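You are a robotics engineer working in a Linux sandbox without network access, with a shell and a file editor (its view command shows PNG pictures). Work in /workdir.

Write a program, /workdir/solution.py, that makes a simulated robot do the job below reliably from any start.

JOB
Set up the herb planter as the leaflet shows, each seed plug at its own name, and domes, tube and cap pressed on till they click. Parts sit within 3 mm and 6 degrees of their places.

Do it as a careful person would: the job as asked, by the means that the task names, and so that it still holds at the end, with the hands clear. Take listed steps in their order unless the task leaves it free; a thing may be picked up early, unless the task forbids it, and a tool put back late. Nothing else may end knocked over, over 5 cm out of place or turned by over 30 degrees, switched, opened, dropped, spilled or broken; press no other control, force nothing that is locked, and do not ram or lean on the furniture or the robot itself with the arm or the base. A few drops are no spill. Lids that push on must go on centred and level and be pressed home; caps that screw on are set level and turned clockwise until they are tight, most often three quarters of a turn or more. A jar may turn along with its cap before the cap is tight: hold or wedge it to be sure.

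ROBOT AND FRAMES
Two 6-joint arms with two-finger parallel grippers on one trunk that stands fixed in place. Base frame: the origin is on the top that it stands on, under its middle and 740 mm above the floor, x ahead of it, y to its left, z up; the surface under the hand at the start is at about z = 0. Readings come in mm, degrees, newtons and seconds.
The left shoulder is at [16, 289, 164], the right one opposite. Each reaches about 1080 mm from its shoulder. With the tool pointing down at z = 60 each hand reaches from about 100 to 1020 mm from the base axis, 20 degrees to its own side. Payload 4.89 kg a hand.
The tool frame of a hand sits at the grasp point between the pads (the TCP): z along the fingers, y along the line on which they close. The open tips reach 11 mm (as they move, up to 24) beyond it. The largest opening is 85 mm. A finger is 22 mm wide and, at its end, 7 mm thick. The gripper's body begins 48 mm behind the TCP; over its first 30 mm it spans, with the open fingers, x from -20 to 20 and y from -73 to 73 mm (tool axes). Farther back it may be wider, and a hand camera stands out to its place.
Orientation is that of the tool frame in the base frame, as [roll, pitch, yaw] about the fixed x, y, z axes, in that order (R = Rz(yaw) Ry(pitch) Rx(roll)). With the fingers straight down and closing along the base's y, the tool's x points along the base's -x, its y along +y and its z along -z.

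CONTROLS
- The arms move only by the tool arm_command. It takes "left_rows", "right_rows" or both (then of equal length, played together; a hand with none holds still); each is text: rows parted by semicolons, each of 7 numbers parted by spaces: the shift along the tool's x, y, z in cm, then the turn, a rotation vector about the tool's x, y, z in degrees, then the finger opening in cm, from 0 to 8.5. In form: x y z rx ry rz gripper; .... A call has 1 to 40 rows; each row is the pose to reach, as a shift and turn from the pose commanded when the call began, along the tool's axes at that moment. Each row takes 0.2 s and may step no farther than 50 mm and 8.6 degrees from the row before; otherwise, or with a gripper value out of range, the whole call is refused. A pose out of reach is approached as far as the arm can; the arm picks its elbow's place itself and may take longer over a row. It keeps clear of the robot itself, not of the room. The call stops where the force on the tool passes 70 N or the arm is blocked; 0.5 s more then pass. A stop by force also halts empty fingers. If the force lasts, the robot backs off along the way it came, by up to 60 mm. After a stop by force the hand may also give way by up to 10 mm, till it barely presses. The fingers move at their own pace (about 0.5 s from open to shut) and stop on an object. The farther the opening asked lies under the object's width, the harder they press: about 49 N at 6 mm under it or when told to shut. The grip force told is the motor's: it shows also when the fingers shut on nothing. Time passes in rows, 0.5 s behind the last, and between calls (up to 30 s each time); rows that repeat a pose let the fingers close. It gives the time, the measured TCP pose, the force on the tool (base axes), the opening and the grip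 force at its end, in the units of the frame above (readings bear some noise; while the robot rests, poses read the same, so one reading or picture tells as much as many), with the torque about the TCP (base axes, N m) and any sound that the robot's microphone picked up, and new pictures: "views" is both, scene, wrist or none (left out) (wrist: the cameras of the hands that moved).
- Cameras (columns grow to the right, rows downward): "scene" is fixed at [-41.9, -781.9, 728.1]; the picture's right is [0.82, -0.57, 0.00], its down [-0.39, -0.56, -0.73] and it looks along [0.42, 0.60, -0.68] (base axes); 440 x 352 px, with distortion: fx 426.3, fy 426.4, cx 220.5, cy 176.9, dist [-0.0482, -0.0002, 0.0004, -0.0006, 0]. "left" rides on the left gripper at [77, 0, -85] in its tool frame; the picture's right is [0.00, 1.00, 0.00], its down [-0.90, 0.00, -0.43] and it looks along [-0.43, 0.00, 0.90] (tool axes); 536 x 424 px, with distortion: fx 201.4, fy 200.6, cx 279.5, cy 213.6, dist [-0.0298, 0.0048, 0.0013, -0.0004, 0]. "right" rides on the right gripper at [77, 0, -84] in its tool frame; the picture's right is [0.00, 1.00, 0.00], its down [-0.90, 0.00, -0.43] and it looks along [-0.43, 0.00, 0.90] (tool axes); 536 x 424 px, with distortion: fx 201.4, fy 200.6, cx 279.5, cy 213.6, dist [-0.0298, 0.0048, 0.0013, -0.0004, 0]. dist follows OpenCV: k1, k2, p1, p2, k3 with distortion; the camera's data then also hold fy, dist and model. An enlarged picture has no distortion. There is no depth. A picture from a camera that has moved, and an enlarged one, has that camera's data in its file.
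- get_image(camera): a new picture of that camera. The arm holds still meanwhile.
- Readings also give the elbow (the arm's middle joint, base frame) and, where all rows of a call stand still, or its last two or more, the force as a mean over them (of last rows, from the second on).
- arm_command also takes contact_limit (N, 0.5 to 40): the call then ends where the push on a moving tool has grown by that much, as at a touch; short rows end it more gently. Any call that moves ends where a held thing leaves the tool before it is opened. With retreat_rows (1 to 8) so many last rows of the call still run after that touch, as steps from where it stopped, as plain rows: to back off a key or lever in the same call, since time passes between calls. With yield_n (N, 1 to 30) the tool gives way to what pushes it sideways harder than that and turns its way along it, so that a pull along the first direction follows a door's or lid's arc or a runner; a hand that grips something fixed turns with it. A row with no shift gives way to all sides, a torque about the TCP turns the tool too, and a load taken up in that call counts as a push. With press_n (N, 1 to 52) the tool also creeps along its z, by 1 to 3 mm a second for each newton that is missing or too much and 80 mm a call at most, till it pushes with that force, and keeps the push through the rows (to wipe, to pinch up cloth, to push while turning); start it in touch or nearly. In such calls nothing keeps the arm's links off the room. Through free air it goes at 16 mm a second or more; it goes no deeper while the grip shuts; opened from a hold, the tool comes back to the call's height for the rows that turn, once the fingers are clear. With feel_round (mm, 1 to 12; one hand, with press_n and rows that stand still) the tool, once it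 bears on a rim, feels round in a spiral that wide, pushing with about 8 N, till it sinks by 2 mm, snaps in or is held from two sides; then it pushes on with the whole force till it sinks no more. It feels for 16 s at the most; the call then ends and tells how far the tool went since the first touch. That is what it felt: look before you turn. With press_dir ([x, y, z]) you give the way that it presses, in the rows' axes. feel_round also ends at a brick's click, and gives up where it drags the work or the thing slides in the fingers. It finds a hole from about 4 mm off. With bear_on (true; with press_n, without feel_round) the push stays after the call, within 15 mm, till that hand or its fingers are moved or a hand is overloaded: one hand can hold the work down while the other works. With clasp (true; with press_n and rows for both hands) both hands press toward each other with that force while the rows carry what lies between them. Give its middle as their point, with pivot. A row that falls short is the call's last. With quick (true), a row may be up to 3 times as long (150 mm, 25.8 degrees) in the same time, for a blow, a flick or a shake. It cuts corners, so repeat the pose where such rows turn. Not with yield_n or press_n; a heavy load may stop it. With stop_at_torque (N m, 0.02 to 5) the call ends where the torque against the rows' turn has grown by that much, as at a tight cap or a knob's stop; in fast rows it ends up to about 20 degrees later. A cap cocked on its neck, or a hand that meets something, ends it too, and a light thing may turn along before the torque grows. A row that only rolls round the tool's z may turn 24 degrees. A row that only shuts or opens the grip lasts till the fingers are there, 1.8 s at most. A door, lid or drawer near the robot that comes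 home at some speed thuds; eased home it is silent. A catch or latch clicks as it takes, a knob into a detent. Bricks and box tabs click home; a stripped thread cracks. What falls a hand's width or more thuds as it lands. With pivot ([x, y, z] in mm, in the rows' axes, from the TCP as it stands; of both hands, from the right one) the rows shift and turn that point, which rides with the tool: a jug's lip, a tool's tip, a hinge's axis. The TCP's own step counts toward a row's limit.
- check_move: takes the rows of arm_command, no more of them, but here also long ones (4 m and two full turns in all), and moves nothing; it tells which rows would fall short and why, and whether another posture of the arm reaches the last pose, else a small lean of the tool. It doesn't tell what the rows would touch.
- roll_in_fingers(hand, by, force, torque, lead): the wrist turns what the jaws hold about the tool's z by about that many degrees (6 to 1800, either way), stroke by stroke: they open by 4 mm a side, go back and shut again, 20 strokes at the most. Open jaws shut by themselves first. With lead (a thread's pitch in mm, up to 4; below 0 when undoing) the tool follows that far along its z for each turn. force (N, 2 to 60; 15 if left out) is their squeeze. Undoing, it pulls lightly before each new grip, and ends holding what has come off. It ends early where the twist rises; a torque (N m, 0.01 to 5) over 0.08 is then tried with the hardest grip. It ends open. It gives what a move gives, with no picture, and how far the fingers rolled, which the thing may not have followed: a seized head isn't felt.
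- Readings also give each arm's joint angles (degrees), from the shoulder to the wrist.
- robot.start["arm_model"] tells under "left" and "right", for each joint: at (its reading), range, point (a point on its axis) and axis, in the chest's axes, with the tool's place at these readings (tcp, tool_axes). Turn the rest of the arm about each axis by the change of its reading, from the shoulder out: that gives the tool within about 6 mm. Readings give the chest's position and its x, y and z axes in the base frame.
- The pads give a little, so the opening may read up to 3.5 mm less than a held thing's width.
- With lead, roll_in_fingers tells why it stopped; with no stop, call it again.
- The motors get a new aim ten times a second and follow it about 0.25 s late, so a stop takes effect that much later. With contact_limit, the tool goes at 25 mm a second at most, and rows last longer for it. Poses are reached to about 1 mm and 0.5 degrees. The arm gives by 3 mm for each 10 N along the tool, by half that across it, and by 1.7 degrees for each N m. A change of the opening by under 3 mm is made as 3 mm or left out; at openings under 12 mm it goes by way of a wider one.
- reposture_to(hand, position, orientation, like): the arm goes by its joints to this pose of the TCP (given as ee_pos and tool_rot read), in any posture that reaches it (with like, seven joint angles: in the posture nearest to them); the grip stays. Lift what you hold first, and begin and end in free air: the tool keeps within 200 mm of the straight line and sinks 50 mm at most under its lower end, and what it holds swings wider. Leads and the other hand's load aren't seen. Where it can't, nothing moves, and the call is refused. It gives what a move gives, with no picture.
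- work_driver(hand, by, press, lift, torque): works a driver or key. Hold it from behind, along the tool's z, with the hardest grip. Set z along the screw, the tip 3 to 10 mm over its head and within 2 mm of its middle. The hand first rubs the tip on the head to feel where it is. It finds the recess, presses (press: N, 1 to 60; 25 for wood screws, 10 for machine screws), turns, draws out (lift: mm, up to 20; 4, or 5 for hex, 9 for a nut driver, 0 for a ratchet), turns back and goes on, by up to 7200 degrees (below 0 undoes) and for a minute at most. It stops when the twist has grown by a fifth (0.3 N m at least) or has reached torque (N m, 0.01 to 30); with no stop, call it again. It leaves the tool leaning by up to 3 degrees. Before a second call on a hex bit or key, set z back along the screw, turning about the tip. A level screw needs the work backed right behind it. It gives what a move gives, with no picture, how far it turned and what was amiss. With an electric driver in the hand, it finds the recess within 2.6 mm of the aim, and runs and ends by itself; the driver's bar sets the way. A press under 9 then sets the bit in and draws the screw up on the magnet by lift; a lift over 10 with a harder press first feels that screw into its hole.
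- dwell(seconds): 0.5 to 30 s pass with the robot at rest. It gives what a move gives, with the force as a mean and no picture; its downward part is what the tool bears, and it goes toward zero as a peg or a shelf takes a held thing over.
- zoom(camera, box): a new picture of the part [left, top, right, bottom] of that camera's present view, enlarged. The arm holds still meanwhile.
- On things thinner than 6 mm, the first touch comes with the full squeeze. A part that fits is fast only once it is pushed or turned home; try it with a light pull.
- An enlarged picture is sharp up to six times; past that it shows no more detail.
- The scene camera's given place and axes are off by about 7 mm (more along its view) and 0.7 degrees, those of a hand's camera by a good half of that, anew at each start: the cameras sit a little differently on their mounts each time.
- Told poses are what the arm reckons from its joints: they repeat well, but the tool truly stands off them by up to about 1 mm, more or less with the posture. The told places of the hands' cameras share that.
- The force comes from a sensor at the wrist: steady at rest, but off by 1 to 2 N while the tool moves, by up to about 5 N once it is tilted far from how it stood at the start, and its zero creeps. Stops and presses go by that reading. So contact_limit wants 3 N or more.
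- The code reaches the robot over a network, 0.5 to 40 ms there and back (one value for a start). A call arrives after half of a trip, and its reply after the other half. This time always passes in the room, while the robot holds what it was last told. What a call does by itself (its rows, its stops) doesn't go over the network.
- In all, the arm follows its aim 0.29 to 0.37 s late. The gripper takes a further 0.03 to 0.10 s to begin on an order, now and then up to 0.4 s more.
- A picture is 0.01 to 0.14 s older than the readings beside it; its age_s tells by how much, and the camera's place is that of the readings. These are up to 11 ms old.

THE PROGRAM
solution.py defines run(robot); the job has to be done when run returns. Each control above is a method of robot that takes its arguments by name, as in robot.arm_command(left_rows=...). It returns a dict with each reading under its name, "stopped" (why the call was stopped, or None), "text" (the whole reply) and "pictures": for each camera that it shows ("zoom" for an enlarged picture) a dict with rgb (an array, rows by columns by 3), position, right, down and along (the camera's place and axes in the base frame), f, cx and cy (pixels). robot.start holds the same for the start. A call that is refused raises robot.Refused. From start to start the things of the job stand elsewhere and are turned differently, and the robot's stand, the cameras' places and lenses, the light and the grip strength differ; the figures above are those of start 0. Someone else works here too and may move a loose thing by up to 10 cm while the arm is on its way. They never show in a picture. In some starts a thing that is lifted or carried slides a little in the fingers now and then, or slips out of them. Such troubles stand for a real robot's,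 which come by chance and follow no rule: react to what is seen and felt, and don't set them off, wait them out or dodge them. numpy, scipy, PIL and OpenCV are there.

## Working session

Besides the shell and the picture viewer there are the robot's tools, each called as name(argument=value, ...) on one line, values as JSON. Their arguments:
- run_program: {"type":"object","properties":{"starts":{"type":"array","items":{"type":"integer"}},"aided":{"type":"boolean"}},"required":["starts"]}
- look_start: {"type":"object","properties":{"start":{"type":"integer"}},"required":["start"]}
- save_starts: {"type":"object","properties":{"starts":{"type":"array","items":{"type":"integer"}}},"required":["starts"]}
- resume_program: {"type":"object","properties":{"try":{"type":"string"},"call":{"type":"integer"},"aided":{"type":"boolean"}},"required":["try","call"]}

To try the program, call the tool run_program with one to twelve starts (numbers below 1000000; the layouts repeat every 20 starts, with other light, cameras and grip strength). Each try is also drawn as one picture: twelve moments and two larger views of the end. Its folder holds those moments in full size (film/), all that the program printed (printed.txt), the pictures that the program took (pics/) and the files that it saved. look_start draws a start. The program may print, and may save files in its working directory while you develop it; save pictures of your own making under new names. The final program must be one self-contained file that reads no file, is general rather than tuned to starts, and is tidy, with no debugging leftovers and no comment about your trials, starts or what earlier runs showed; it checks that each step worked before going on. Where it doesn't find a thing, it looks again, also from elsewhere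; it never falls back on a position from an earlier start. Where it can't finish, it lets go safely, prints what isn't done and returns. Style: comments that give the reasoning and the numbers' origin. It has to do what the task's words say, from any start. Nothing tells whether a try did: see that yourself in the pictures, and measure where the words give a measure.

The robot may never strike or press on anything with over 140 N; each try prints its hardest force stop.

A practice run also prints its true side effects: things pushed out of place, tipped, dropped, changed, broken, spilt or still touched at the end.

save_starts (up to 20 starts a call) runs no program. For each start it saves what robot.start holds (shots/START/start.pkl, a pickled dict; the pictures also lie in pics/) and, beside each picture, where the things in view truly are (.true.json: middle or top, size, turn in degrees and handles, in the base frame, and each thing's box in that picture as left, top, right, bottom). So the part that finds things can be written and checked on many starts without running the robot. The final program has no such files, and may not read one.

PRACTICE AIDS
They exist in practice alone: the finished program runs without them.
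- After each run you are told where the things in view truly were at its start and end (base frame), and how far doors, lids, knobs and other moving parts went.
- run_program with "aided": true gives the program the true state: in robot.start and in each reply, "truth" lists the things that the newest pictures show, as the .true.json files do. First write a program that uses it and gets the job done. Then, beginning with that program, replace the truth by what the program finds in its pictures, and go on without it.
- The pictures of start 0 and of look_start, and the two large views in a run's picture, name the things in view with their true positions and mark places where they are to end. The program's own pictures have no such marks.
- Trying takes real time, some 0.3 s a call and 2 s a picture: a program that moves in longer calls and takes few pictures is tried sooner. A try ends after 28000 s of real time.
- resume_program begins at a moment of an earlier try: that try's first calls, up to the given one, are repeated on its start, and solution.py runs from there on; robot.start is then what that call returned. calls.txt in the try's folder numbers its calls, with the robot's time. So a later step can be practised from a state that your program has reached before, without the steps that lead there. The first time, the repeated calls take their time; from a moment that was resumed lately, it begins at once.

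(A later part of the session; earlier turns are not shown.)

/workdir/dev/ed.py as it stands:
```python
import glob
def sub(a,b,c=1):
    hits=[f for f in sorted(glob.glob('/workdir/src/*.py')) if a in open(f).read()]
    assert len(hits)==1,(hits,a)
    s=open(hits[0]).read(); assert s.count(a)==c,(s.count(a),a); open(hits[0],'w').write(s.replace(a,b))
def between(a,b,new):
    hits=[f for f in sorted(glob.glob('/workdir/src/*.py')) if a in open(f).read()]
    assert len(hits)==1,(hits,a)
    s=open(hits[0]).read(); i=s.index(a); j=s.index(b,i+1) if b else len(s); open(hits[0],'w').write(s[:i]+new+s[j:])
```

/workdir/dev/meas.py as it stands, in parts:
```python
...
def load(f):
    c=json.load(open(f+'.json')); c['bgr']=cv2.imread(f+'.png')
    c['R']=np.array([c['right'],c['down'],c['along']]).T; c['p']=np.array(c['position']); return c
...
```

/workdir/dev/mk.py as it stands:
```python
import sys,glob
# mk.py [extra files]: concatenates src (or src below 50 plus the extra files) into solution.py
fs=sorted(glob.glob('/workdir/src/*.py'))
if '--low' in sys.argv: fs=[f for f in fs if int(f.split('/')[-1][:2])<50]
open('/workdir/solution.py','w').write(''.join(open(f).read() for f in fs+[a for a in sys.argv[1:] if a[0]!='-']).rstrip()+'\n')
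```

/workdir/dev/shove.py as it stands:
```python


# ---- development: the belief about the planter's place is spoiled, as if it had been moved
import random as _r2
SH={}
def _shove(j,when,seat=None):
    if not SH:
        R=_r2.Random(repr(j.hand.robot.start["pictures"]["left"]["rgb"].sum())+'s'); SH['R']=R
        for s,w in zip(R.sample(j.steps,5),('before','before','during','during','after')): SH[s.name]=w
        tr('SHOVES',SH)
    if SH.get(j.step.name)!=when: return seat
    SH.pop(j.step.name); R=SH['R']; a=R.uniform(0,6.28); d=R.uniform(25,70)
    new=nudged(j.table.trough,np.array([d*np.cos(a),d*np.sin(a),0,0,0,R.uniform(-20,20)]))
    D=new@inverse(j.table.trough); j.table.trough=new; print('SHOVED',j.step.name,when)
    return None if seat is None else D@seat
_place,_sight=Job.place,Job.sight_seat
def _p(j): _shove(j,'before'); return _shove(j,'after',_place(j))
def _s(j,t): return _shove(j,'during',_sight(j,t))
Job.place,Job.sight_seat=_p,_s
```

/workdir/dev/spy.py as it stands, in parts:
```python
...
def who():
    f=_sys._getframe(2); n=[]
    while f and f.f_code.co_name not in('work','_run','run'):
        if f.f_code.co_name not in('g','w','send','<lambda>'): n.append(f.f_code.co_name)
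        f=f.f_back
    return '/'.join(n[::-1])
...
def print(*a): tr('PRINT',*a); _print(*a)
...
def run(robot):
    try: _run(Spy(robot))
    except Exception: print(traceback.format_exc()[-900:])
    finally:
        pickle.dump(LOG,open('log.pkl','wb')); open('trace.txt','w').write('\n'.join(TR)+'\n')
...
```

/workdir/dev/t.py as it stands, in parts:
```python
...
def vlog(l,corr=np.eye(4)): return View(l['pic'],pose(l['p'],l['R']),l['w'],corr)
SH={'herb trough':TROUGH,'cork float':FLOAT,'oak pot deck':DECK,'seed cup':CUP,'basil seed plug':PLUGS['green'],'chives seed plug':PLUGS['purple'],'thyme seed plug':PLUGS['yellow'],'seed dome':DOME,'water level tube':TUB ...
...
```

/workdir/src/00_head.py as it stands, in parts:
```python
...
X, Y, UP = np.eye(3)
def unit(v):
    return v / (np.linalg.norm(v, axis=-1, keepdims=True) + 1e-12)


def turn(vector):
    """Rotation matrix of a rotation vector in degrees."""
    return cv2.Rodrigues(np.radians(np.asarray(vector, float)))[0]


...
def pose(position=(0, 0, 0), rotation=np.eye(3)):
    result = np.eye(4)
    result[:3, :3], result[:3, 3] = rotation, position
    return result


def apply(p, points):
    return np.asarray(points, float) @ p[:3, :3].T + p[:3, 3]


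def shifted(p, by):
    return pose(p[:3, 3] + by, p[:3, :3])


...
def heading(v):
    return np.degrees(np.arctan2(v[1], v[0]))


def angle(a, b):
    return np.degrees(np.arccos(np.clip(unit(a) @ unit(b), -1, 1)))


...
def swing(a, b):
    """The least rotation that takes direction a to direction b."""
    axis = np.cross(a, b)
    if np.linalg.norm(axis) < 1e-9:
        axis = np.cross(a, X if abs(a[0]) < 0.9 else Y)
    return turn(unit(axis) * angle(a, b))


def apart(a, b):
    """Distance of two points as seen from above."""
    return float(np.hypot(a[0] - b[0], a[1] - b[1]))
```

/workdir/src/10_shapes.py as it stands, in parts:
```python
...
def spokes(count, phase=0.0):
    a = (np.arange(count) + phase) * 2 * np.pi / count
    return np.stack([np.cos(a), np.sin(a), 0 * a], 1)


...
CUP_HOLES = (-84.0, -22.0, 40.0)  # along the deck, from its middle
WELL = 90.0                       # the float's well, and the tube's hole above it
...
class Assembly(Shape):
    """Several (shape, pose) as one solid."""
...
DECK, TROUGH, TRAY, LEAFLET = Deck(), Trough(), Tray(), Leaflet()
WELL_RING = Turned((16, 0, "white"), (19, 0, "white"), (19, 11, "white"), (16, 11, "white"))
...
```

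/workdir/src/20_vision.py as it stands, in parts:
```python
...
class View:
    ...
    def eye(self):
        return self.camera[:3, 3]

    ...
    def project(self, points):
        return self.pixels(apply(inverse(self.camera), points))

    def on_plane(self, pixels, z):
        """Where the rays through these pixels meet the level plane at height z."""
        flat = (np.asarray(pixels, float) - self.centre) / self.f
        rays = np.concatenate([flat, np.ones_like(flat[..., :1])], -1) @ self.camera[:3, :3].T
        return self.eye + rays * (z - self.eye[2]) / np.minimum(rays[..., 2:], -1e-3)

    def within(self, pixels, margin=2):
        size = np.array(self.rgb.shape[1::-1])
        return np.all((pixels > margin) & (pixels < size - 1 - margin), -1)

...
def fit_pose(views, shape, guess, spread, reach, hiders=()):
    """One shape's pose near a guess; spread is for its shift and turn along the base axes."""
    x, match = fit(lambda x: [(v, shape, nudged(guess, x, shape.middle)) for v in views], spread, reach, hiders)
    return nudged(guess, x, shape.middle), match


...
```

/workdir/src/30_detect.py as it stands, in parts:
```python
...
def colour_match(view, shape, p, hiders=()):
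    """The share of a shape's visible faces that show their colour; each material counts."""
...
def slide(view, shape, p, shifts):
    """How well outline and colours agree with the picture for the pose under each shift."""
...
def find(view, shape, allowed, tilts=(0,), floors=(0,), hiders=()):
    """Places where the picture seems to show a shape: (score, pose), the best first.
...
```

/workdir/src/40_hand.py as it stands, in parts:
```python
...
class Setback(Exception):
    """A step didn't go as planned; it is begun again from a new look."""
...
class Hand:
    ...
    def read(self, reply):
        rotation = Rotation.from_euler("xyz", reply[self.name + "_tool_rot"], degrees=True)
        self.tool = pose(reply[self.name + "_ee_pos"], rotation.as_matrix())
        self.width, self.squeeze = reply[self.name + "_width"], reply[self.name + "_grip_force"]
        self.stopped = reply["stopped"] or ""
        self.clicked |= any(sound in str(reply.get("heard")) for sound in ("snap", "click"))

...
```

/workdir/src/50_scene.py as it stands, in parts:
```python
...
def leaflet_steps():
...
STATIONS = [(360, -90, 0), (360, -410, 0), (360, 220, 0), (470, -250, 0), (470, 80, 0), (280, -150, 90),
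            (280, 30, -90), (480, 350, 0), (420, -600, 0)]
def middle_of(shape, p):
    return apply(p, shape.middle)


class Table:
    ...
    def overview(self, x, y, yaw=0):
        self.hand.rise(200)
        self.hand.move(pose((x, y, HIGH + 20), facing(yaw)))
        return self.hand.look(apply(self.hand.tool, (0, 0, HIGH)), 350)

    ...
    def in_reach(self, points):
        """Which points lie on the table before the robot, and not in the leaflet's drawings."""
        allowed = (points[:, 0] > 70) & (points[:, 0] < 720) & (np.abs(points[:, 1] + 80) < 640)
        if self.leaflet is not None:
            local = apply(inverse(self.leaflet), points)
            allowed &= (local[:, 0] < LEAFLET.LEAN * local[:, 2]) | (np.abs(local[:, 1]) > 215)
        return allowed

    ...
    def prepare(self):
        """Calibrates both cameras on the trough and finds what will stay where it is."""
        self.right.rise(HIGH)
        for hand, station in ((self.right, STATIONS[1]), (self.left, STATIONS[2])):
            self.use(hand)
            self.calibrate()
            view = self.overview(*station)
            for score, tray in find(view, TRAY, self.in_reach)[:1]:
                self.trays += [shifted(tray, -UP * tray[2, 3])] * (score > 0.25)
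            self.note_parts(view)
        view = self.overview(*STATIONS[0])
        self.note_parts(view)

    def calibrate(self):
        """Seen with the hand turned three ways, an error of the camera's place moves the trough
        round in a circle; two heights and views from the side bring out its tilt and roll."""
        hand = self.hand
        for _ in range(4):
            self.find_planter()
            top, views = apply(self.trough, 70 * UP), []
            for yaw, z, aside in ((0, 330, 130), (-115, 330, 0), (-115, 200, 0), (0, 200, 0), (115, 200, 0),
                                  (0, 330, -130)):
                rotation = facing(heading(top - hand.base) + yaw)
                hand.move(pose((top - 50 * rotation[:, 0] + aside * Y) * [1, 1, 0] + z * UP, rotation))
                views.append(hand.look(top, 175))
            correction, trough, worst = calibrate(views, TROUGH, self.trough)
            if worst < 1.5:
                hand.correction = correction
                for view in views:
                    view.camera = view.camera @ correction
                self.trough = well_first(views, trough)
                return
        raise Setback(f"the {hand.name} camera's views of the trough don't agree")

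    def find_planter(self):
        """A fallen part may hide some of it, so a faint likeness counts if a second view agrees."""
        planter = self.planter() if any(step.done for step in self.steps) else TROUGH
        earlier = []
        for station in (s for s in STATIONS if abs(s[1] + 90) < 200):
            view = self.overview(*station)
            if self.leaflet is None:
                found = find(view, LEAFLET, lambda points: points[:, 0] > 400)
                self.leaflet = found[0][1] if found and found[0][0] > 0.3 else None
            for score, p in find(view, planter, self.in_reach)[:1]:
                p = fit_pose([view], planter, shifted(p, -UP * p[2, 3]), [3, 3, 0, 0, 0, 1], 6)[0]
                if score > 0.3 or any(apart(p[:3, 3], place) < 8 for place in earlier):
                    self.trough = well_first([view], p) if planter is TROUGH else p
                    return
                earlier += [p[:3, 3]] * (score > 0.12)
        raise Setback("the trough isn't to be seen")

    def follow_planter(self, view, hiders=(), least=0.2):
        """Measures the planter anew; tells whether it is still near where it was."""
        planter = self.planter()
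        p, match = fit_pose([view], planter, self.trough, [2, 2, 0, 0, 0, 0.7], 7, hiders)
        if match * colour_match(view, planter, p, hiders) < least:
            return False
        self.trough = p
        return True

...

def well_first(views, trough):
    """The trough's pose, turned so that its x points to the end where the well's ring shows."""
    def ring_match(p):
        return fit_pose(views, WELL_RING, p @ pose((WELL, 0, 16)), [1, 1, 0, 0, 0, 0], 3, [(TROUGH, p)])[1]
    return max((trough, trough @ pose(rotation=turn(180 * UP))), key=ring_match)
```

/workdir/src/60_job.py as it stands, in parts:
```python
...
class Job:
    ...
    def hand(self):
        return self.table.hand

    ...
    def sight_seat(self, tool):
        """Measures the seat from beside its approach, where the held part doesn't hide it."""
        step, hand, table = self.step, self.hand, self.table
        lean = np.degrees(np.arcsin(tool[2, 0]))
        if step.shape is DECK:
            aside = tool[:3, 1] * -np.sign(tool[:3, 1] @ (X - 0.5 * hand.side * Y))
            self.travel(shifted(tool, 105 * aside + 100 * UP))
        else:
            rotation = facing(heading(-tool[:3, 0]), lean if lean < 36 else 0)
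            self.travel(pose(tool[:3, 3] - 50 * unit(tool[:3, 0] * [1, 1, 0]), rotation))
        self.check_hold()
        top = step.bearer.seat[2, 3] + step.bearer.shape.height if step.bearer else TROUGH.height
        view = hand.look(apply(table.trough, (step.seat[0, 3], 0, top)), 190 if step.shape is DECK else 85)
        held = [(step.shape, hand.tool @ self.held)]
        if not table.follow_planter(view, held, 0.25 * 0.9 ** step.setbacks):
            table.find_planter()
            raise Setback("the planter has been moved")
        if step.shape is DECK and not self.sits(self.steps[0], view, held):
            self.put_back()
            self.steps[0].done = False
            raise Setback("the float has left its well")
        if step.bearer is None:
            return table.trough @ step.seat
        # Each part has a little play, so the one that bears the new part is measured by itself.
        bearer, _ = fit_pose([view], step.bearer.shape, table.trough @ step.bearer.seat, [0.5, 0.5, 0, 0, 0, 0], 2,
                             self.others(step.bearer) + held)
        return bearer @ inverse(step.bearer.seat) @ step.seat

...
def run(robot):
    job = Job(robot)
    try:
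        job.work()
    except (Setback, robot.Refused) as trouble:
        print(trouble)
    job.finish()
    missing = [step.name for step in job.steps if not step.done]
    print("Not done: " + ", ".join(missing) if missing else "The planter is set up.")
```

```bash
cd /workdir && grep -n "\] \* (\|) \* (" src/*.py | cut -c1-170; awk '/SHOVED purple plug during/{f=1} /SHOVED yellow/{exit} f' runs/018_start18/trace.txt | grep "place/touch\|release\|TRUTH\|PRINT\|loose\|  part\|close_on\|measure/fit\|PIC" | sed -E 's/(loose [0-9.]+).*(purple [^;]*);.*/\1 \2/' | cut -c1-135 | head -90
```

```text
src/30_detect.py:86:    return match * whole * colour_match(view, shape, p, hiders) * (stands_out(view, shape, p) if shape in KEYS else 1)
src/50_scene.py:95:        solids += [(LEAFLET, self.leaflet)] * (self.leaflet is not None)
src/50_scene.py:106:                self.trays += [shifted(tray, -UP * tray[2, 3])] * (score > 0.25)
src/50_scene.py:146:                earlier += [p[:3, 3]] * (score > 0.12)
src/60_job.py:21:    height = hold.height + 6 * abs(rotation[2, 0]) * (hold is step.top)
src/60_job.py:22:    return pose(height * UP - rotation[:, 2] * (tip_length(hold.width) - 7), rotation)
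src/60_job.py:169:                tool = pose(middle + (180 - middle[2]) * (UP + 0.8 * rotation[:, 0]), rotation)
PRINT SHOVED purple plug during
206 purple plug _p/place/measure_held/look PIC 55
208 345.8 purple plug _p/place/touch [363.7, -135.0, 126.3] [179.9, -12.0, -154.0] F [-0.2, 0.6, 1.3] w 26.9 17.1   stopped in row 15 (
209 346.9 purple plug _p/place/release/grip [363.7, -135.0, 126.2] [179.9, -12.0, -154.0] F [-0.4, 0.6, 0.3] w 37.6 0.1    
212 purple plug inspect/view_seat/look PIC 56
215 purple plug inspect/find_planter/overview/look PIC 57
217 purple plug inspect/view_seat/look PIC 58
PRINT purple plug: it doesn't sit in its place
220 purple plug pick/seek/overview/look PIC 59
     loose 2.37 purple 0.59 [ 363. -136.   74.] 0
     TRUTH basil [ 237 -138   87] 0; chives [ 361 -137   87] 0; thyme [ 262 -444   29] 0;
223 purple plug pick/locate/size_up/look PIC 60
226 purple plug pick/locate/size_up/look PIC 61
230 purple plug pick/measure/look PIC 62
     fit pick/measure/fit_pose [ 0.1 -0.1  0.  -0.1 -0.1 -0.3] 0.36
     fit pick/measure/fit_pose [0.2 0.1 0.  0.  0.  0. ] 0.17
PRINT purple plug: it isn't where it was seen
235 purple plug pick/seek/overview/look PIC 63
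     loose 2.59 purple 0.42 [ 362. -136.   75.] 0
     TRUTH basil [ 237 -138   87] 0; chives [ 361 -137   87] 0; thyme [ 262 -444   29] 0;
238 purple plug pick/locate/size_up/look PIC 64
241 purple plug pick/locate/size_up/look PIC 65
245 purple plug pick/measure/look PIC 66
     fit pick/measure/fit_pose [-0.1 -0.   0.1  0.   0.   0. ] 0.34
     fit pick/measure/fit_pose [-0.4 -0.2  0.   0.   0.   0. ] 0.14
PRINT purple plug: it isn't where it was seen
250 purple plug pick/seek/overview/look PIC 67
     loose 2.33 purple 0.27 [ 362. -136.   75.] 0
     TRUTH basil [ 237 -138   87] 0; chives [ 361 -137   87] 0; thyme [ 262 -444   29] 0;
252 purple plug pick/seek/overview/look PIC 68
     loose 2.37 purple 0.27 [ 362. -136.   75.] 0
     TRUTH basil [ 237 -138   87] 0; chives [ 361 -137   87] 0; thyme [ 262 -444   29] 0;
254 purple plug pick/seek/overview/look PIC 69
     loose 2.59 purple 0.27 [ 362. -136.   75.] 0
     TRUTH basil [ 237 -138   87] 0; chives [ 361 -137   87] 0; thyme [ 262 -444   29] 0;
257 purple plug pick/seek/overview/look PIC 70
     loose 1.44 purple 0.27 [ 362. -136.   75.] 0
     TRUTH basil [ 237 -138   87] 0; chives [ 361 -137   87] 0; thyme [ 262 -444   29] 0;
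260 purple plug pick/seek/overview/look PIC 71
     loose 1.32 purple 0.27 [ 362. -136.   75.] 0
     TRUTH basil [ 237 -138   87] 0; chives [ 361 -137   87] 0; thyme [ 262 -444   29] 0;
263 purple plug pick/seek/overview/look PIC 72
     loose 1.38 purple 0.27 [ 362. -136.   75.] 0
     TRUTH basil [ 237 -138   87] 0; chives [ 361 -137   87] 0; thyme [ 262 -444   29] 0;
265 purple plug pick/seek/overview/look PIC 73
     loose 1.79 purple 0.40 [ 357. -134.  111.] 39
     TRUTH basil [ 237 -138   87] 0; chives [ 361 -137   87] 0; thyme [ 262 -444   29] 0;
269 purple plug pick/locate/size_up/look PIC 74
272 purple plug pick/locate/size_up/look PIC 75
276 purple plug pick/measure/look PIC 76
     fit pick/measure/fit_pose [-0.6 -0.1  0.2  0.5 -0.5  2.7] 0.25
     fit pick/measure/fit_pose [0.3 0.  0.  0.  0.  0. ] 0.16
     part [ 355.2 -121.6   88.9] 42.59
279 466.3 purple plug pick/close_on/grip [365.6, -158.1, 139.7] [178.7, 20.7, -76.7] F [-1.5, -0.5, 0.4] w 24.3 0.1    
280 467.4 purple plug pick/close_on/grip [365.6, -158.1, 139.6] [178.7, 20.7, -76.7] F [-1.8, -0.4, 0.6] w 45.1 0.0    
PRINT purple plug: the fingers didn't close on it
285 purple plug pick/seek/overview/look PIC 77
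     loose 2.29 purple 0.29 [ 362. -136.   75.] 0
     TRUTH basil [ 237 -138   87] 0; chives [ 361 -137   87] 0; thyme [ 262 -444   29] 0;
287 purple plug pick/seek/overview/look PIC 78
     loose 2.33 purple 0.44 [ 374. -142.   77.] 26
     TRUTH basil [ 237 -138   87] 0; chives [ 361 -137   87] 0; thyme [ 262 -444   29] 0;
290 purple plug pick/locate/size_up/look PIC 79
293 purple plug pick/locate/size_up/look PIC 80
297 purple plug pick/measure/look PIC 81
     fit pick/measure/fit_pose [ 0.   0.2 -0.   0.3 -0.2  0.1] 0.39
     fit pick/measure/fit_pose [0.1 0.2 0.  0.  0.  0. ] 0.27
PRINT purple plug: it isn't where it was seen
302 purple plug pick/seek/overview/look PIC 82
     loose 2.04 purple 0.25 [ 362. -136.   74.] 0
     TRUTH basil [ 237 -138   87] 0; chives [ 361 -137   87] 0; thyme [ 262 -444   29] 0;
304 purple plug pick/seek/overview/look PIC 83
     loose 2.22 purple 0.25 [ 362. -136.   74.] 0
     TRUTH basil [ 237 -138   87] 0; chives [ 361 -137   87] 0; thyme [ 262 -444   29] 0;
306 purple plug pick/seek/overview/look PIC 84
     loose 2.37 purple 0.25 [ 362. -136.   74.] 0
     TRUTH basil [ 237 -138   87] 0; chives [ 361 -137   87] 0; thyme [ 262 -444   29] 0;
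309 purple plug pick/seek/overview/look PIC 85
     loose 1.52 purple 0.25 [ 362. -136.   74.] 0
     TRUTH basil [ 237 -138   87] 0; chives [ 361 -137   87] 0; thyme [ 262 -444   29] 0;
312 purple plug pick/seek/overview/look PIC 86
     loose 1.46 purple 0.25 [ 362. -136.   74.] 0
     TRUTH basil [ 237 -138   87] 0; chives [ 361 -137   87] 0; thyme [ 262 -444   29] 0;
315 purple plug pick/seek/overview/look PIC 87
     loose 1.33 purple 0.25 [ 362. -136.   74.] 0
     TRUTH basil [ 237 -138   87] 0; chives [ 361 -137   87] 0; thyme [ 262 -444   29] 0;
317 purple plug pick/seek/overview/look PIC 88
     loose 1.73 purple 0.25 [ 362. -136.   74.] 0
     TRUTH basil [ 237 -138   87] 0; chives [ 361 -137   87] 0; thyme [ 262 -444   29] 0;
320 purple plug pick/seek/overview/look PIC 89
```

```bash
cd /workdir && nproc && cat > dev/e10.py <<'E'
import os; os.environ['OMP_NUM_THREADS']='1'; os.environ['OPENBLAS_NUM_THREADS']='1'
exec(open('/workdir/dev/t.py').read())
cv2.setNumThreads(1)
from multiprocessing import Pool
def wu(views,shape,guess,hiders,mode):
    middle = apply(guess, shape.middle)
    axes = [UP, -UP, *spokes(10), *unit(spokes(7) + UP), *unit(spokes(7) - UP)]
    poses = [guess] + [pose(middle - axis * shape.middle[2], swing(UP, axis)) for axis in axes]
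    ray=np.outer(np.arange(-48,49,2),unit(views[0].eye-middle))
    sl=lambda P:[shifted(p,ray[sum(slide(v,shape,p,ray) for v in views[1:]).argmax()]) for p in P]
    if mode=='B': poses+=sl(poses[:3])
    if mode=='C': poses=[guess]+sl(poses)
    for shift, tilt, kept in ((3, 15, 8), (2, 8, 3), (1, 3, 1)):
        fits = [fit_pose(views, shape, p, [shift] * 3 + [tilt] * 3, 3 * shift, hiders) for p in poses]
        fits.sort(key=lambda f: -f[1] * colour_match(views[-1], shape, f[0], hiders))
        poses = [p for p, _ in fits[:kept]]
    return poses[0]
def job(d):
    L=pickle.load(open(d+'/log.pkl','rb')); out=[]
    for k in range(1,len(L)-1):
        if 'size_up' in L[k]['tag'] and 'size_up' in L[k+1]['tag'] and 'seek' in L[k-1]['tag']:
            S=leaflet_steps()
            for s,c in zip(S[5:8],CUP_HOLES): s.seat[0,3]=c
            st=next(s for s in S if L[k]['tag'].startswith(s.name)); V=[vlog(l,l['corr']) for l in L[k-1:k+2]]
            hid=[(Assembly([(TROUGH,np.eye(4))]+[(s.shape,s.seat) for s,dn in zip(S,L[k]['done']) if dn]),L[k]['trough'])]
            T=[t for t in L[k]['truth']+L[k-1]['truth'] if SH.get(t['name']) is st.shape]
            if not T: continue
            t=min(T,key=lambda t:np.linalg.norm(V[1].project(t['centre'])-np.array(V[1].rgb.shape[1::-1])/2))
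            c=np.array(t['centre'])
            if not V[1].within(V[1].project(c)): continue
            F=find(V[0],st.shape,lambda P:np.linalg.norm((P-V[0].on_plane(V[0].project(c),st.shape.middle[2]))[:,:2],axis=1)<40,(0,40,88,180),(2,45,85),hid)
            if not F: continue
            r='%s %d %s z%d t%d:'%(d[5:],k,st.name,c[2],t['tilt']); E=[]
            for m in 'ABC':
                p=wu(V,st.shape,F[0][1],hid,m); E.append((np.linalg.norm(middle_of(st.shape,p)-c),abs(angle(p[:3,2],UP)-t['tilt'])))
            out.append((r,E))
    return out
if __name__=='__main__':
    R=sum(Pool(4).map(job,sorted(glob.glob('runs/01[78]_*')),1),[])
    print(len(R))
    for r,E in R:
        if max(e[0] for e in E)>5 or max(e[1] for e in E)>8: print(r,*['%.0f/%.0f'%e for e in E])
E
timeout 570 python dev/e10.py
```

```text
2
71
018_start1 77 dome 1 z116 t0: 1/1 1/1 8/83
018_start18 60 purple plug z87 t0: 15/10 1/1 1/1
018_start18 64 purple plug z87 t0: 12/4 1/1 1/1
018_start18 74 purple plug z87 t0: 20/42 20/42 16/44
018_start18 79 purple plug z87 t0: 11/4 1/1 1/1
018_start18 91 purple plug z87 t0: 22/45 22/45 15/40
018_start18 103 purple plug z87 t0: 25/45 6/21 6/21
018_start18 114 purple plug z87 t0: 16/7 1/0 1/0
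018_start18 170 cap z129 t0: 20/22 1/0 1/0
018_start18 176 cap z129 t0: 18/153 1/0 1/0
018_start18 192 cap z129 t0: 17/30 1/0 1/0
018_start18 208 cap z129 t0: 26/90 1/0 1/0
018_start18 241 cap z129 t0: 21/90 1/0 1/0
018_start18 273 cap z129 t0: 16/24 1/0 1/0
```

```bash
cd /workdir && sed -i "s/    if mode=='C': poses=\[guess\]+sl(poses)/    if mode=='C': poses+=[shifted(p,d) for p in poses[:2] for d in ray[4::5]]/; s/for m in 'ABC'/for m in 'BC'/" dev/e10.py && timeout 575 python dev/e10.py
```

```text
71
018_start18 74 purple plug z87 t0: 20/42 20/42
018_start18 91 purple plug z87 t0: 22/45 10/33
018_start18 103 purple plug z87 t0: 6/21 6/21
```

```bash
cd /workdir && cat > /tmp/e.py <<'E'
exec(open('/workdir/dev/ed.py').read())
sub('''    for shift, tilt, kept in ((3, 15, 8), (2, 8, 3), (1, 3, 1)):''','''    ray = np.outer(range(-48, 49, 2), unit(views[0].eye - middle))  # the first view left its height open
    poses += [shifted(p, ray[sum(slide(view, shape, p, ray) for view in views[1:]).argmax()]) for p in poses[:3]]
    for shift, tilt, kept in ((3, 15, 8), (2, 8, 3), (1, 3, 1)):''')
sub('''        solids += [(LEAFLET, self.leaflet)] * (self.leaflet is not None)
''','''        if self.leaflet is not None:
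            solids.append((LEAFLET, self.leaflet))
''')
sub('''            for score, tray in find(view, TRAY, self.in_reach)[:1]:
                self.trays += [shifted(tray, -UP * tray[2, 3])] * (score > 0.25)
''','''            self.trays += [shifted(tray, -UP * tray[2, 3])
                           for score, tray in find(view, TRAY, self.in_reach)[:1] if score > 0.25]
''')
between('''    def find_planter(self):''','''    def follow_planter(''','''    def find_planter(self, load=()):
        """Seeks the planter all over the table. A fallen part or the load, (shape, pose in the tool
        frame), may hide some of it, so a faint likeness counts if a second view agrees."""
        planter = self.planter() if any(step.done for step in self.steps) else TROUGH
        earlier = []
        for station in (s for s in STATIONS if apart(s, self.hand.base) < 720):
            view = self.overview(*station)
            hiders = [(shape, view.tool @ p) for shape, p in load]
            if self.leaflet is None:
                found = find(view, LEAFLET, lambda points: points[:, 0] > 400)
                self.leaflet = found[0][1] if found and found[0][0] > 0.3 else None
            for score, p in find(view, planter, self.in_reach, hiders=hiders)[:1]:
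                p = fit_pose([view], planter, shifted(p, -UP * p[2, 3]), [3, 3, 0, 0, 0, 1], 6, hiders)[0]
                if score > 0.3 or any(apart(p[:3, 3], place) < 8 for place in earlier):
                    self.trough = well_first([view], p) if planter is TROUGH else p
                    return
                if score > 0.12:
                    earlier.append(p[:3, 3])
        raise Setback("the trough isn't to be seen")

''')
sub('''            table.find_planter()
            raise Setback("the planter has been moved")''','''            table.find_planter([(step.shape, self.held)])
            raise Setback("the planter has been moved")''')
sub('''    except (Setback, robot.Refused) as trouble:
        print(trouble)''','''    except Exception as trouble:  # whatever it is, no part may be left in the fingers
        print(f"Giving up: {trouble!r}")''')
E
python /tmp/e.py; grep -h "planter [0-9]" runs/018_start{1,4}/trace.txt | cut -c1-70; grep -c "find_planter/overview/look" runs/018_*/trace.txt; cat > dev/e11.py <<'E'
exec(open('/workdir/dev/t.py').read())
for d in sorted(glob.glob('runs/018_*')):
    L=pickle.load(open(d+'/log.pkl','rb'))
    for k,l in enumerate(L):
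        if 'find_planter' in l['tag'] and l['held'] is not None:
            S=leaflet_steps()
            for s,c in zip(S[5:8],CUP_HOLES): s.seat[0,3]=c
            st=next(s for s in S if l['tag'].startswith(s.name)); v=vlog(l,l['corr'])
            A=Assembly([(TROUGH,np.eye(4))]+[(s.shape,s.seat) for s,dn in zip(S,l['done']) if dn]) if any(l['done']) else TROUGH
            t=[t for t in l['truth'] if t['name']=='herb trough']
            F=find(v,A,lambda P:(P[:,0]>70)&(P[:,0]<600),hiders=[(st.shape,v.tool@l['held'])])
            print(d[5:],k,st.name,v.tool[:2,3].round(),t and (t[0]['centre'][:2],t[0]['yaw']),*['%.2f %s %d;'%(s,p[:2,3].round(),heading(p[:3,0])) for s,p in F[:3]])
E
python dev/e11.py
```

```text
     planter 2.8 [335.1 -87.6   0. ] -95.78 leaflet [545.  -92.2  -1.3
     planter 2.29 [325.1 -90.9   0. ] -95.85 leaflet [545.  -92.2  -1.
     planter 9.46 [331.6 -86.6   0. ] -96.8 leaflet [545.  -92.2  -1.3
     planter 7.65 [331.  -86.9   0. ] -96.26 leaflet [545.  -92.2  -1.
     planter 19.08 [330.9 -86.    0. ] -96.82 leaflet [545.  -92.2  -1
     planter 12.12 [330.4 -85.4   0. ] -96.84 leaflet [545.  -92.2  -1
     planter 12.8 [331.  -85.4   0. ] -96.65 leaflet [545.  -92.2  -1.
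     planter 2.96 [ 338.2 -122.7    0. ] -89.68 leaflet [ 548.1 -132.4
     planter 2.68 [ 335.5 -132.     0. ] -89.63 leaflet [ 548.1 -132.4
     planter 9.4 [ 332.9 -127.5    0. ] -89.66 leaflet [ 548.1 -132.4 
     planter 6.64 [ 333.3 -126.9    0. ] -89.89 leaflet [ 548.1 -132.4
     planter 8.39 [ 333.8 -127.5    0. ] -89.84 leaflet [ 548.1 -132.4
     planter 10.73 [ 334.1 -127.     0. ] -90.01 leaflet [ 548.1 -132.
     planter 13.25 [ 332.1 -126.6    0. ] -89.97 leaflet [ 548.1 -132.
runs/018_start1/trace.txt:9
runs/018_start10/trace.txt:7
runs/018_start14/trace.txt:7
runs/018_start18/trace.txt:7
runs/018_start4/trace.txt:8
runs/018_start7/trace.txt:4
018_start1 28 deck [359. -90.] ([331.0, -86.0], -97.0) 0.18 [331. -87.] 83;
018_start1 29 deck [ 470. -250.] ([331.0, -86.0], -97.0) 0.10 [332. -88.] -96; 0.08 [ 551. -169.] 89; 0.07 [559. -52.] 81;
018_start1 46 cup 3 [360. -91.] ([331.0, -86.0], -97.0) 0.39 [331. -87.] -96; 0.39 [331. -87.] -96; 0.16 [342.  18.] 83;
018_start1 100 dome 3 [360. -90.] ([331.0, -86.0], -97.0) 0.43 [330. -85.] -96; 0.43 [330. -85.] -96;
018_start1 111 tube [360. -90.] ([331.0, -86.0], -97.0) 0.43 [331. -85.] -96; 0.43 [331. -85.] -96; 0.17 [344.  19.] 82;
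018_start10 22 float [360. -90.] ([370.0, -90.0], -90.0) 0.67 [370. -91.] 90; 0.41 [363. -90.] 90; 0.22 [383.  84.] -1;
018_start10 54 green plug [360. -90.] ([370.0, -90.0], -90.0) 0.45 [370. -90.] -90;
018_start10 71 dome 1 [359. -89.] ([370.0, -90.0], -90.0) 0.43 [370. -90.] -90;
018_start10 96 cap [360. -90.] ([370.0, -90.0], -90.0) 0.46 [370. -90.] -90; 0.09 [ 361. -213.] -95; 0.06 [374.  24.] 93;
018_start14 31 cup 1 [360. -90.] ([324.0, -25.0], -173.0) 0.49 [325. -27.] -172; 0.49 [324. -27.] -172; 0.22 [263. -35.] -172;
018_start14 42 cup 2 [360. -90.] ([324.0, -25.0], -173.0) 0.50 [325. -26.] -172; 0.49 [325. -26.] -172; 0.14 [307. -29.] 6;
018_start14 83 dome 2 [360. -89.] ([324.0, -25.0], -173.0) 0.43 [326. -26.] -172; 0.42 [326. -26.] -172; 0.12 [265. -34.] -172;
018_start14 104 cap [361. -91.] ([324.0, -25.0], -173.0) 0.47 [326. -26.] -172; 0.47 [326. -26.] -172; 0.25 [308. -28.] 7;
018_start18 36 cup 2 [361. -90.] ([321.0, -137.0], 1.0) 0.48 [ 321. -137.] 1; 0.25 [ 154. -151.] -171; 0.15 [184. -73.] 128;
018_start18 139 yellow plug [360. -90.] ([321.0, -137.0], 1.0) 0.42 [ 320. -137.] 0; 0.42 [ 320. -137.] 0; 0.27 [ 275. -138.] -178;
018_start18 152 dome 2 [360. -91.] ([321.0, -137.0], 1.0) 0.40 [ 321. -137.] 0; 0.40 [ 321. -137.] 0; 0.13 [ 275. -138.] -178;
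018_start4 26 deck [361. -90.] ([334.0, -127.0], -90.0) 0.08 [ 317. -312.] 179;
018_start4 27 deck [ 470. -251.] ([334.0, -127.0], -90.0) 0.60 [ 333. -128.] -89; 0.16 [ 423. -233.] 170; 0.10 [ 333. -149.] -89;
018_start4 51 green plug [360. -91.] ([334.0, -127.0], -90.0) 0.48 [ 334. -127.] -89;
018_start4 78 dome 3 [360. -90.] ([334.0, -127.0], -90.0) 0.46 [ 334. -127.] -90; 0.16 [ 334. -208.] 89; 0.16 [ 334. -208.] 89;
018_start4 86 tube [360. -90.] ([334.0, -127.0], -90.0) 0.48 [ 332. -127.] -89; 0.14 [ 330. -207.] 89; 0.13 [ 332. -208.] 90;
018_start7 26 deck [359. -92.] ([301.0, -100.0], -87.0)
018_start7 27 deck [ 471. -250.] ([301.0, -100.0], -87.0) 0.10 [295.   1.] -86; 0.10 [303. -15.] -86; 0.09 [522.  59.] -96;
```

```bash
cd /workdir && cat > dev/e12.py <<'E'
exec(open('/workdir/dev/t.py').read())
import collections
R=collections.defaultdict(list)
for d in sorted(glob.glob('runs/01[5678]_*')):
    L=pickle.load(open(d+'/log.pkl','rb'))
    for k,l in enumerate(L):
        n=sum(l['done'])
        if 'overview' in l['tag'] and (n<=2 or 'find_planter' in l['tag']) and abs(l['p'][1]+90)<200:
            S=leaflet_steps()
            for s,c in zip(S[5:8],CUP_HOLES): s.seat[0,3]=c
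            v=vlog(l,l['corr']); hid=[]
            if l['held'] is not None: hid=[(next(s for s in S if l['tag'].startswith(s.name)).shape,v.tool@l['held'])]
            t=[t for t in l['truth'] if t['name']=='herb trough']
            if not t: continue
            parts=[(s.shape,s.seat) for s,dn in zip(S,l['done']) if dn]
            p=pose([*t[0]['centre'][:2],0],turn(UP*t[0]['yaw']))
            A=Assembly([(TROUGH,np.eye(4))]+parts)
            p=fit_pose([v],A,p,[5,5,0,0,0,1],14,hid)[0]
            mark=Assembly(parts or [(WELL_RING,pose((WELL,0,16)))])
            m=[]
            for q in (p,p@pose(rotation=turn(180*UP))):
                q2,mm=fit_pose([v],mark,q,[1,1,0,0,0,0],3,[(TROUGH,q)]+hid); m.append(mm*(colour_match(v,mark,q2,[(TROUGH,q)]+hid) if parts else 1))
            R[(min(n,3),bool(hid),bool(l['corr'][0,3]))].append((round(m[0]-m[1],2),round(m[1],2)))
for k,v in sorted(R.items()): print(k,len(v),[tuple(map(float,a)) for a in sorted(v)[:7]],sorted(v)[len(v)//2][0])
E
python dev/e12.py
```

```text
(0, False, False) 67 [(0.11, 0.13), (0.12, 0.13), (0.16, 0.09), (0.16, 0.11), (0.16, 0.13), (0.17, 0.13), (0.18, 0.04)] 0.35
(0, False, True) 84 [(-0.1, 0.1), (-0.09, 0.09), (-0.09, 0.09), (0.09, 0.06), (0.1, 0.07), (0.1, 0.14), (0.12, 0.06)] 0.28
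(0, True, True) 1 [(0.2, 0.17)] 0.2
(1, False, True) 26 [(0.3, 0.01), (0.33, 0.02), (0.34, 0.01), (0.37, 0.0), (0.37, 0.0), (0.38, 0.0), (0.39, 0.0)] 0.47
(1, True, True) 6 [(-0.04, 0.04), (0.0, 0.0), (0.12, 0.0), (0.28, 0.0), (0.53, 0.0), (0.53, 0.06)] 0.28
(2, False, True) 3 [(0.22, 0.15), (0.24, 0.13), (0.27, 0.15)] 0.24
(2, True, True) 1 [(0.28, 0.17)] 0.28
(3, False, True) 5 [(0.27, 0.03), (0.27, 0.04), (0.38, 0.07), (0.38, 0.07), (0.43, 0.05)] 0.38
(3, True, True) 15 [(0.34, 0.05), (0.35, 0.06), (0.36, 0.03), (0.36, 0.08), (0.36, 0.12), (0.37, 0.05), (0.37, 0.08)] 0.38
```

```bash
cd /workdir && cat > /tmp/e.py <<'E'
exec(open('/workdir/dev/ed.py').read())
between('''

def well_first(views, trough):''',None,'''

''')
sub("self.trough = well_first(views, trough)","self.trough = self.well_first(views, trough)[0]")
sub('''                if score > 0.3 or any(apart(p[:3, 3], place) < 8 for place in earlier):
                    self.trough = well_first([view], p) if planter is TROUGH else p
                    return''','''                p, clear = self.well_first([view], p, hiders)
                if clear and (score > 0.3 or any(apart(p[:3, 3], place) < 8 for place in earlier)):
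                    self.trough = p
                    return''')
sub('''    def follow_planter(''','''    def well_first(self, views, trough, hiders=()):
        """The trough's pose, turned so that its x points to the well, and whether that shows clearly.
        Its ends differ by the parts in it, or at first only by the well's ring."""
        marks = Assembly(self.planter().members[1:] or [(WELL_RING, pose((WELL, 0, 16)))])
        ways = [trough, trough @ pose(rotation=turn(180 * UP))]
        matches = [fit_pose(views, marks, p, [1, 1, 0, 0, 0, 0], 3, [(TROUGH, p), *hiders])[1] for p in ways]
        return ways[np.argmax(matches)], max(matches) > max(min(matches), 0.1) + 0.1  # grain alone gives 0.1

    def follow_planter(''')
E
python /tmp/e.py; sed -i 's/m.append(mm\*(colour_match(v,mark,q2,\[(TROUGH,q)\]+hid) if parts else 1))/m.append(mm)/' dev/e12.py; python dev/e12.py; tail -8 src/50_scene.py; head -3 src/60_job.py
```

```text
(0, False, False) 67 [(0.11, 0.13), (0.12, 0.13), (0.16, 0.09), (0.16, 0.11), (0.16, 0.13), (0.17, 0.13), (0.18, 0.04)] 0.35
(0, False, True) 84 [(-0.1, 0.1), (-0.09, 0.09), (-0.09, 0.09), (0.09, 0.06), (0.1, 0.07), (0.1, 0.14), (0.12, 0.06)] 0.28
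(0, True, True) 1 [(0.2, 0.17)] 0.2
(1, False, True) 26 [(0.31, 0.04), (0.32, 0.07), (0.34, 0.05), (0.36, 0.12), (0.37, 0.03), (0.39, 0.04), (0.39, 0.08)] 0.5
(1, True, True) 6 [(-0.05, 0.05), (0.0, 0.0), (0.22, 0.0), (0.38, 0.0), (0.53, 0.06), (0.55, 0.02)] 0.38
(2, False, True) 3 [(0.16, 0.3), (0.2, 0.25), (0.25, 0.23)] 0.2
(2, True, True) 1 [(0.23, 0.29)] 0.23
(3, False, True) 5 [(0.24, 0.21), (0.3, 0.15), (0.33, 0.19), (0.34, 0.19), (0.41, 0.16)] 0.33
(3, True, True) 15 [(0.24, 0.2), (0.25, 0.2), (0.25, 0.24), (0.26, 0.21), (0.26, 0.22), (0.27, 0.16), (0.27, 0.21)] 0.27
        return max(faint, key=lambda s: s.score)

    def forget(self, sighting):
        middle = middle_of(sighting.shape, sighting.pose)
        self.loose = [s for s in self.loose
                      if s.shape is not sighting.shape or apart(middle_of(s.shape, s.pose), middle) > 20]


# ------------------------------------------------------------------------- choosing grips

WRIST = 266.0  # from the TCP back to where the wrist's axes cross
```

```bash
cd /workdir && sed -i 's/^    try: _run(Spy(robot))/    try: _run(Spy(robot))/' dev/spy.py && cat >> dev/spy.py <<'E'
_work=Job.work
def _w(j):
    try: _work(j)
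    except Setback: raise
    except Exception: print(traceback.format_exc()[-700:]); raise
Job.work=_w
E
sed -i "s/not in('work','_run','run')/not in('work','_run','run','_w')/" dev/spy.py; python dev/mk.py dev/spy.py dev/shove.py && python -c "import solution"
```

```text
(no output)
```

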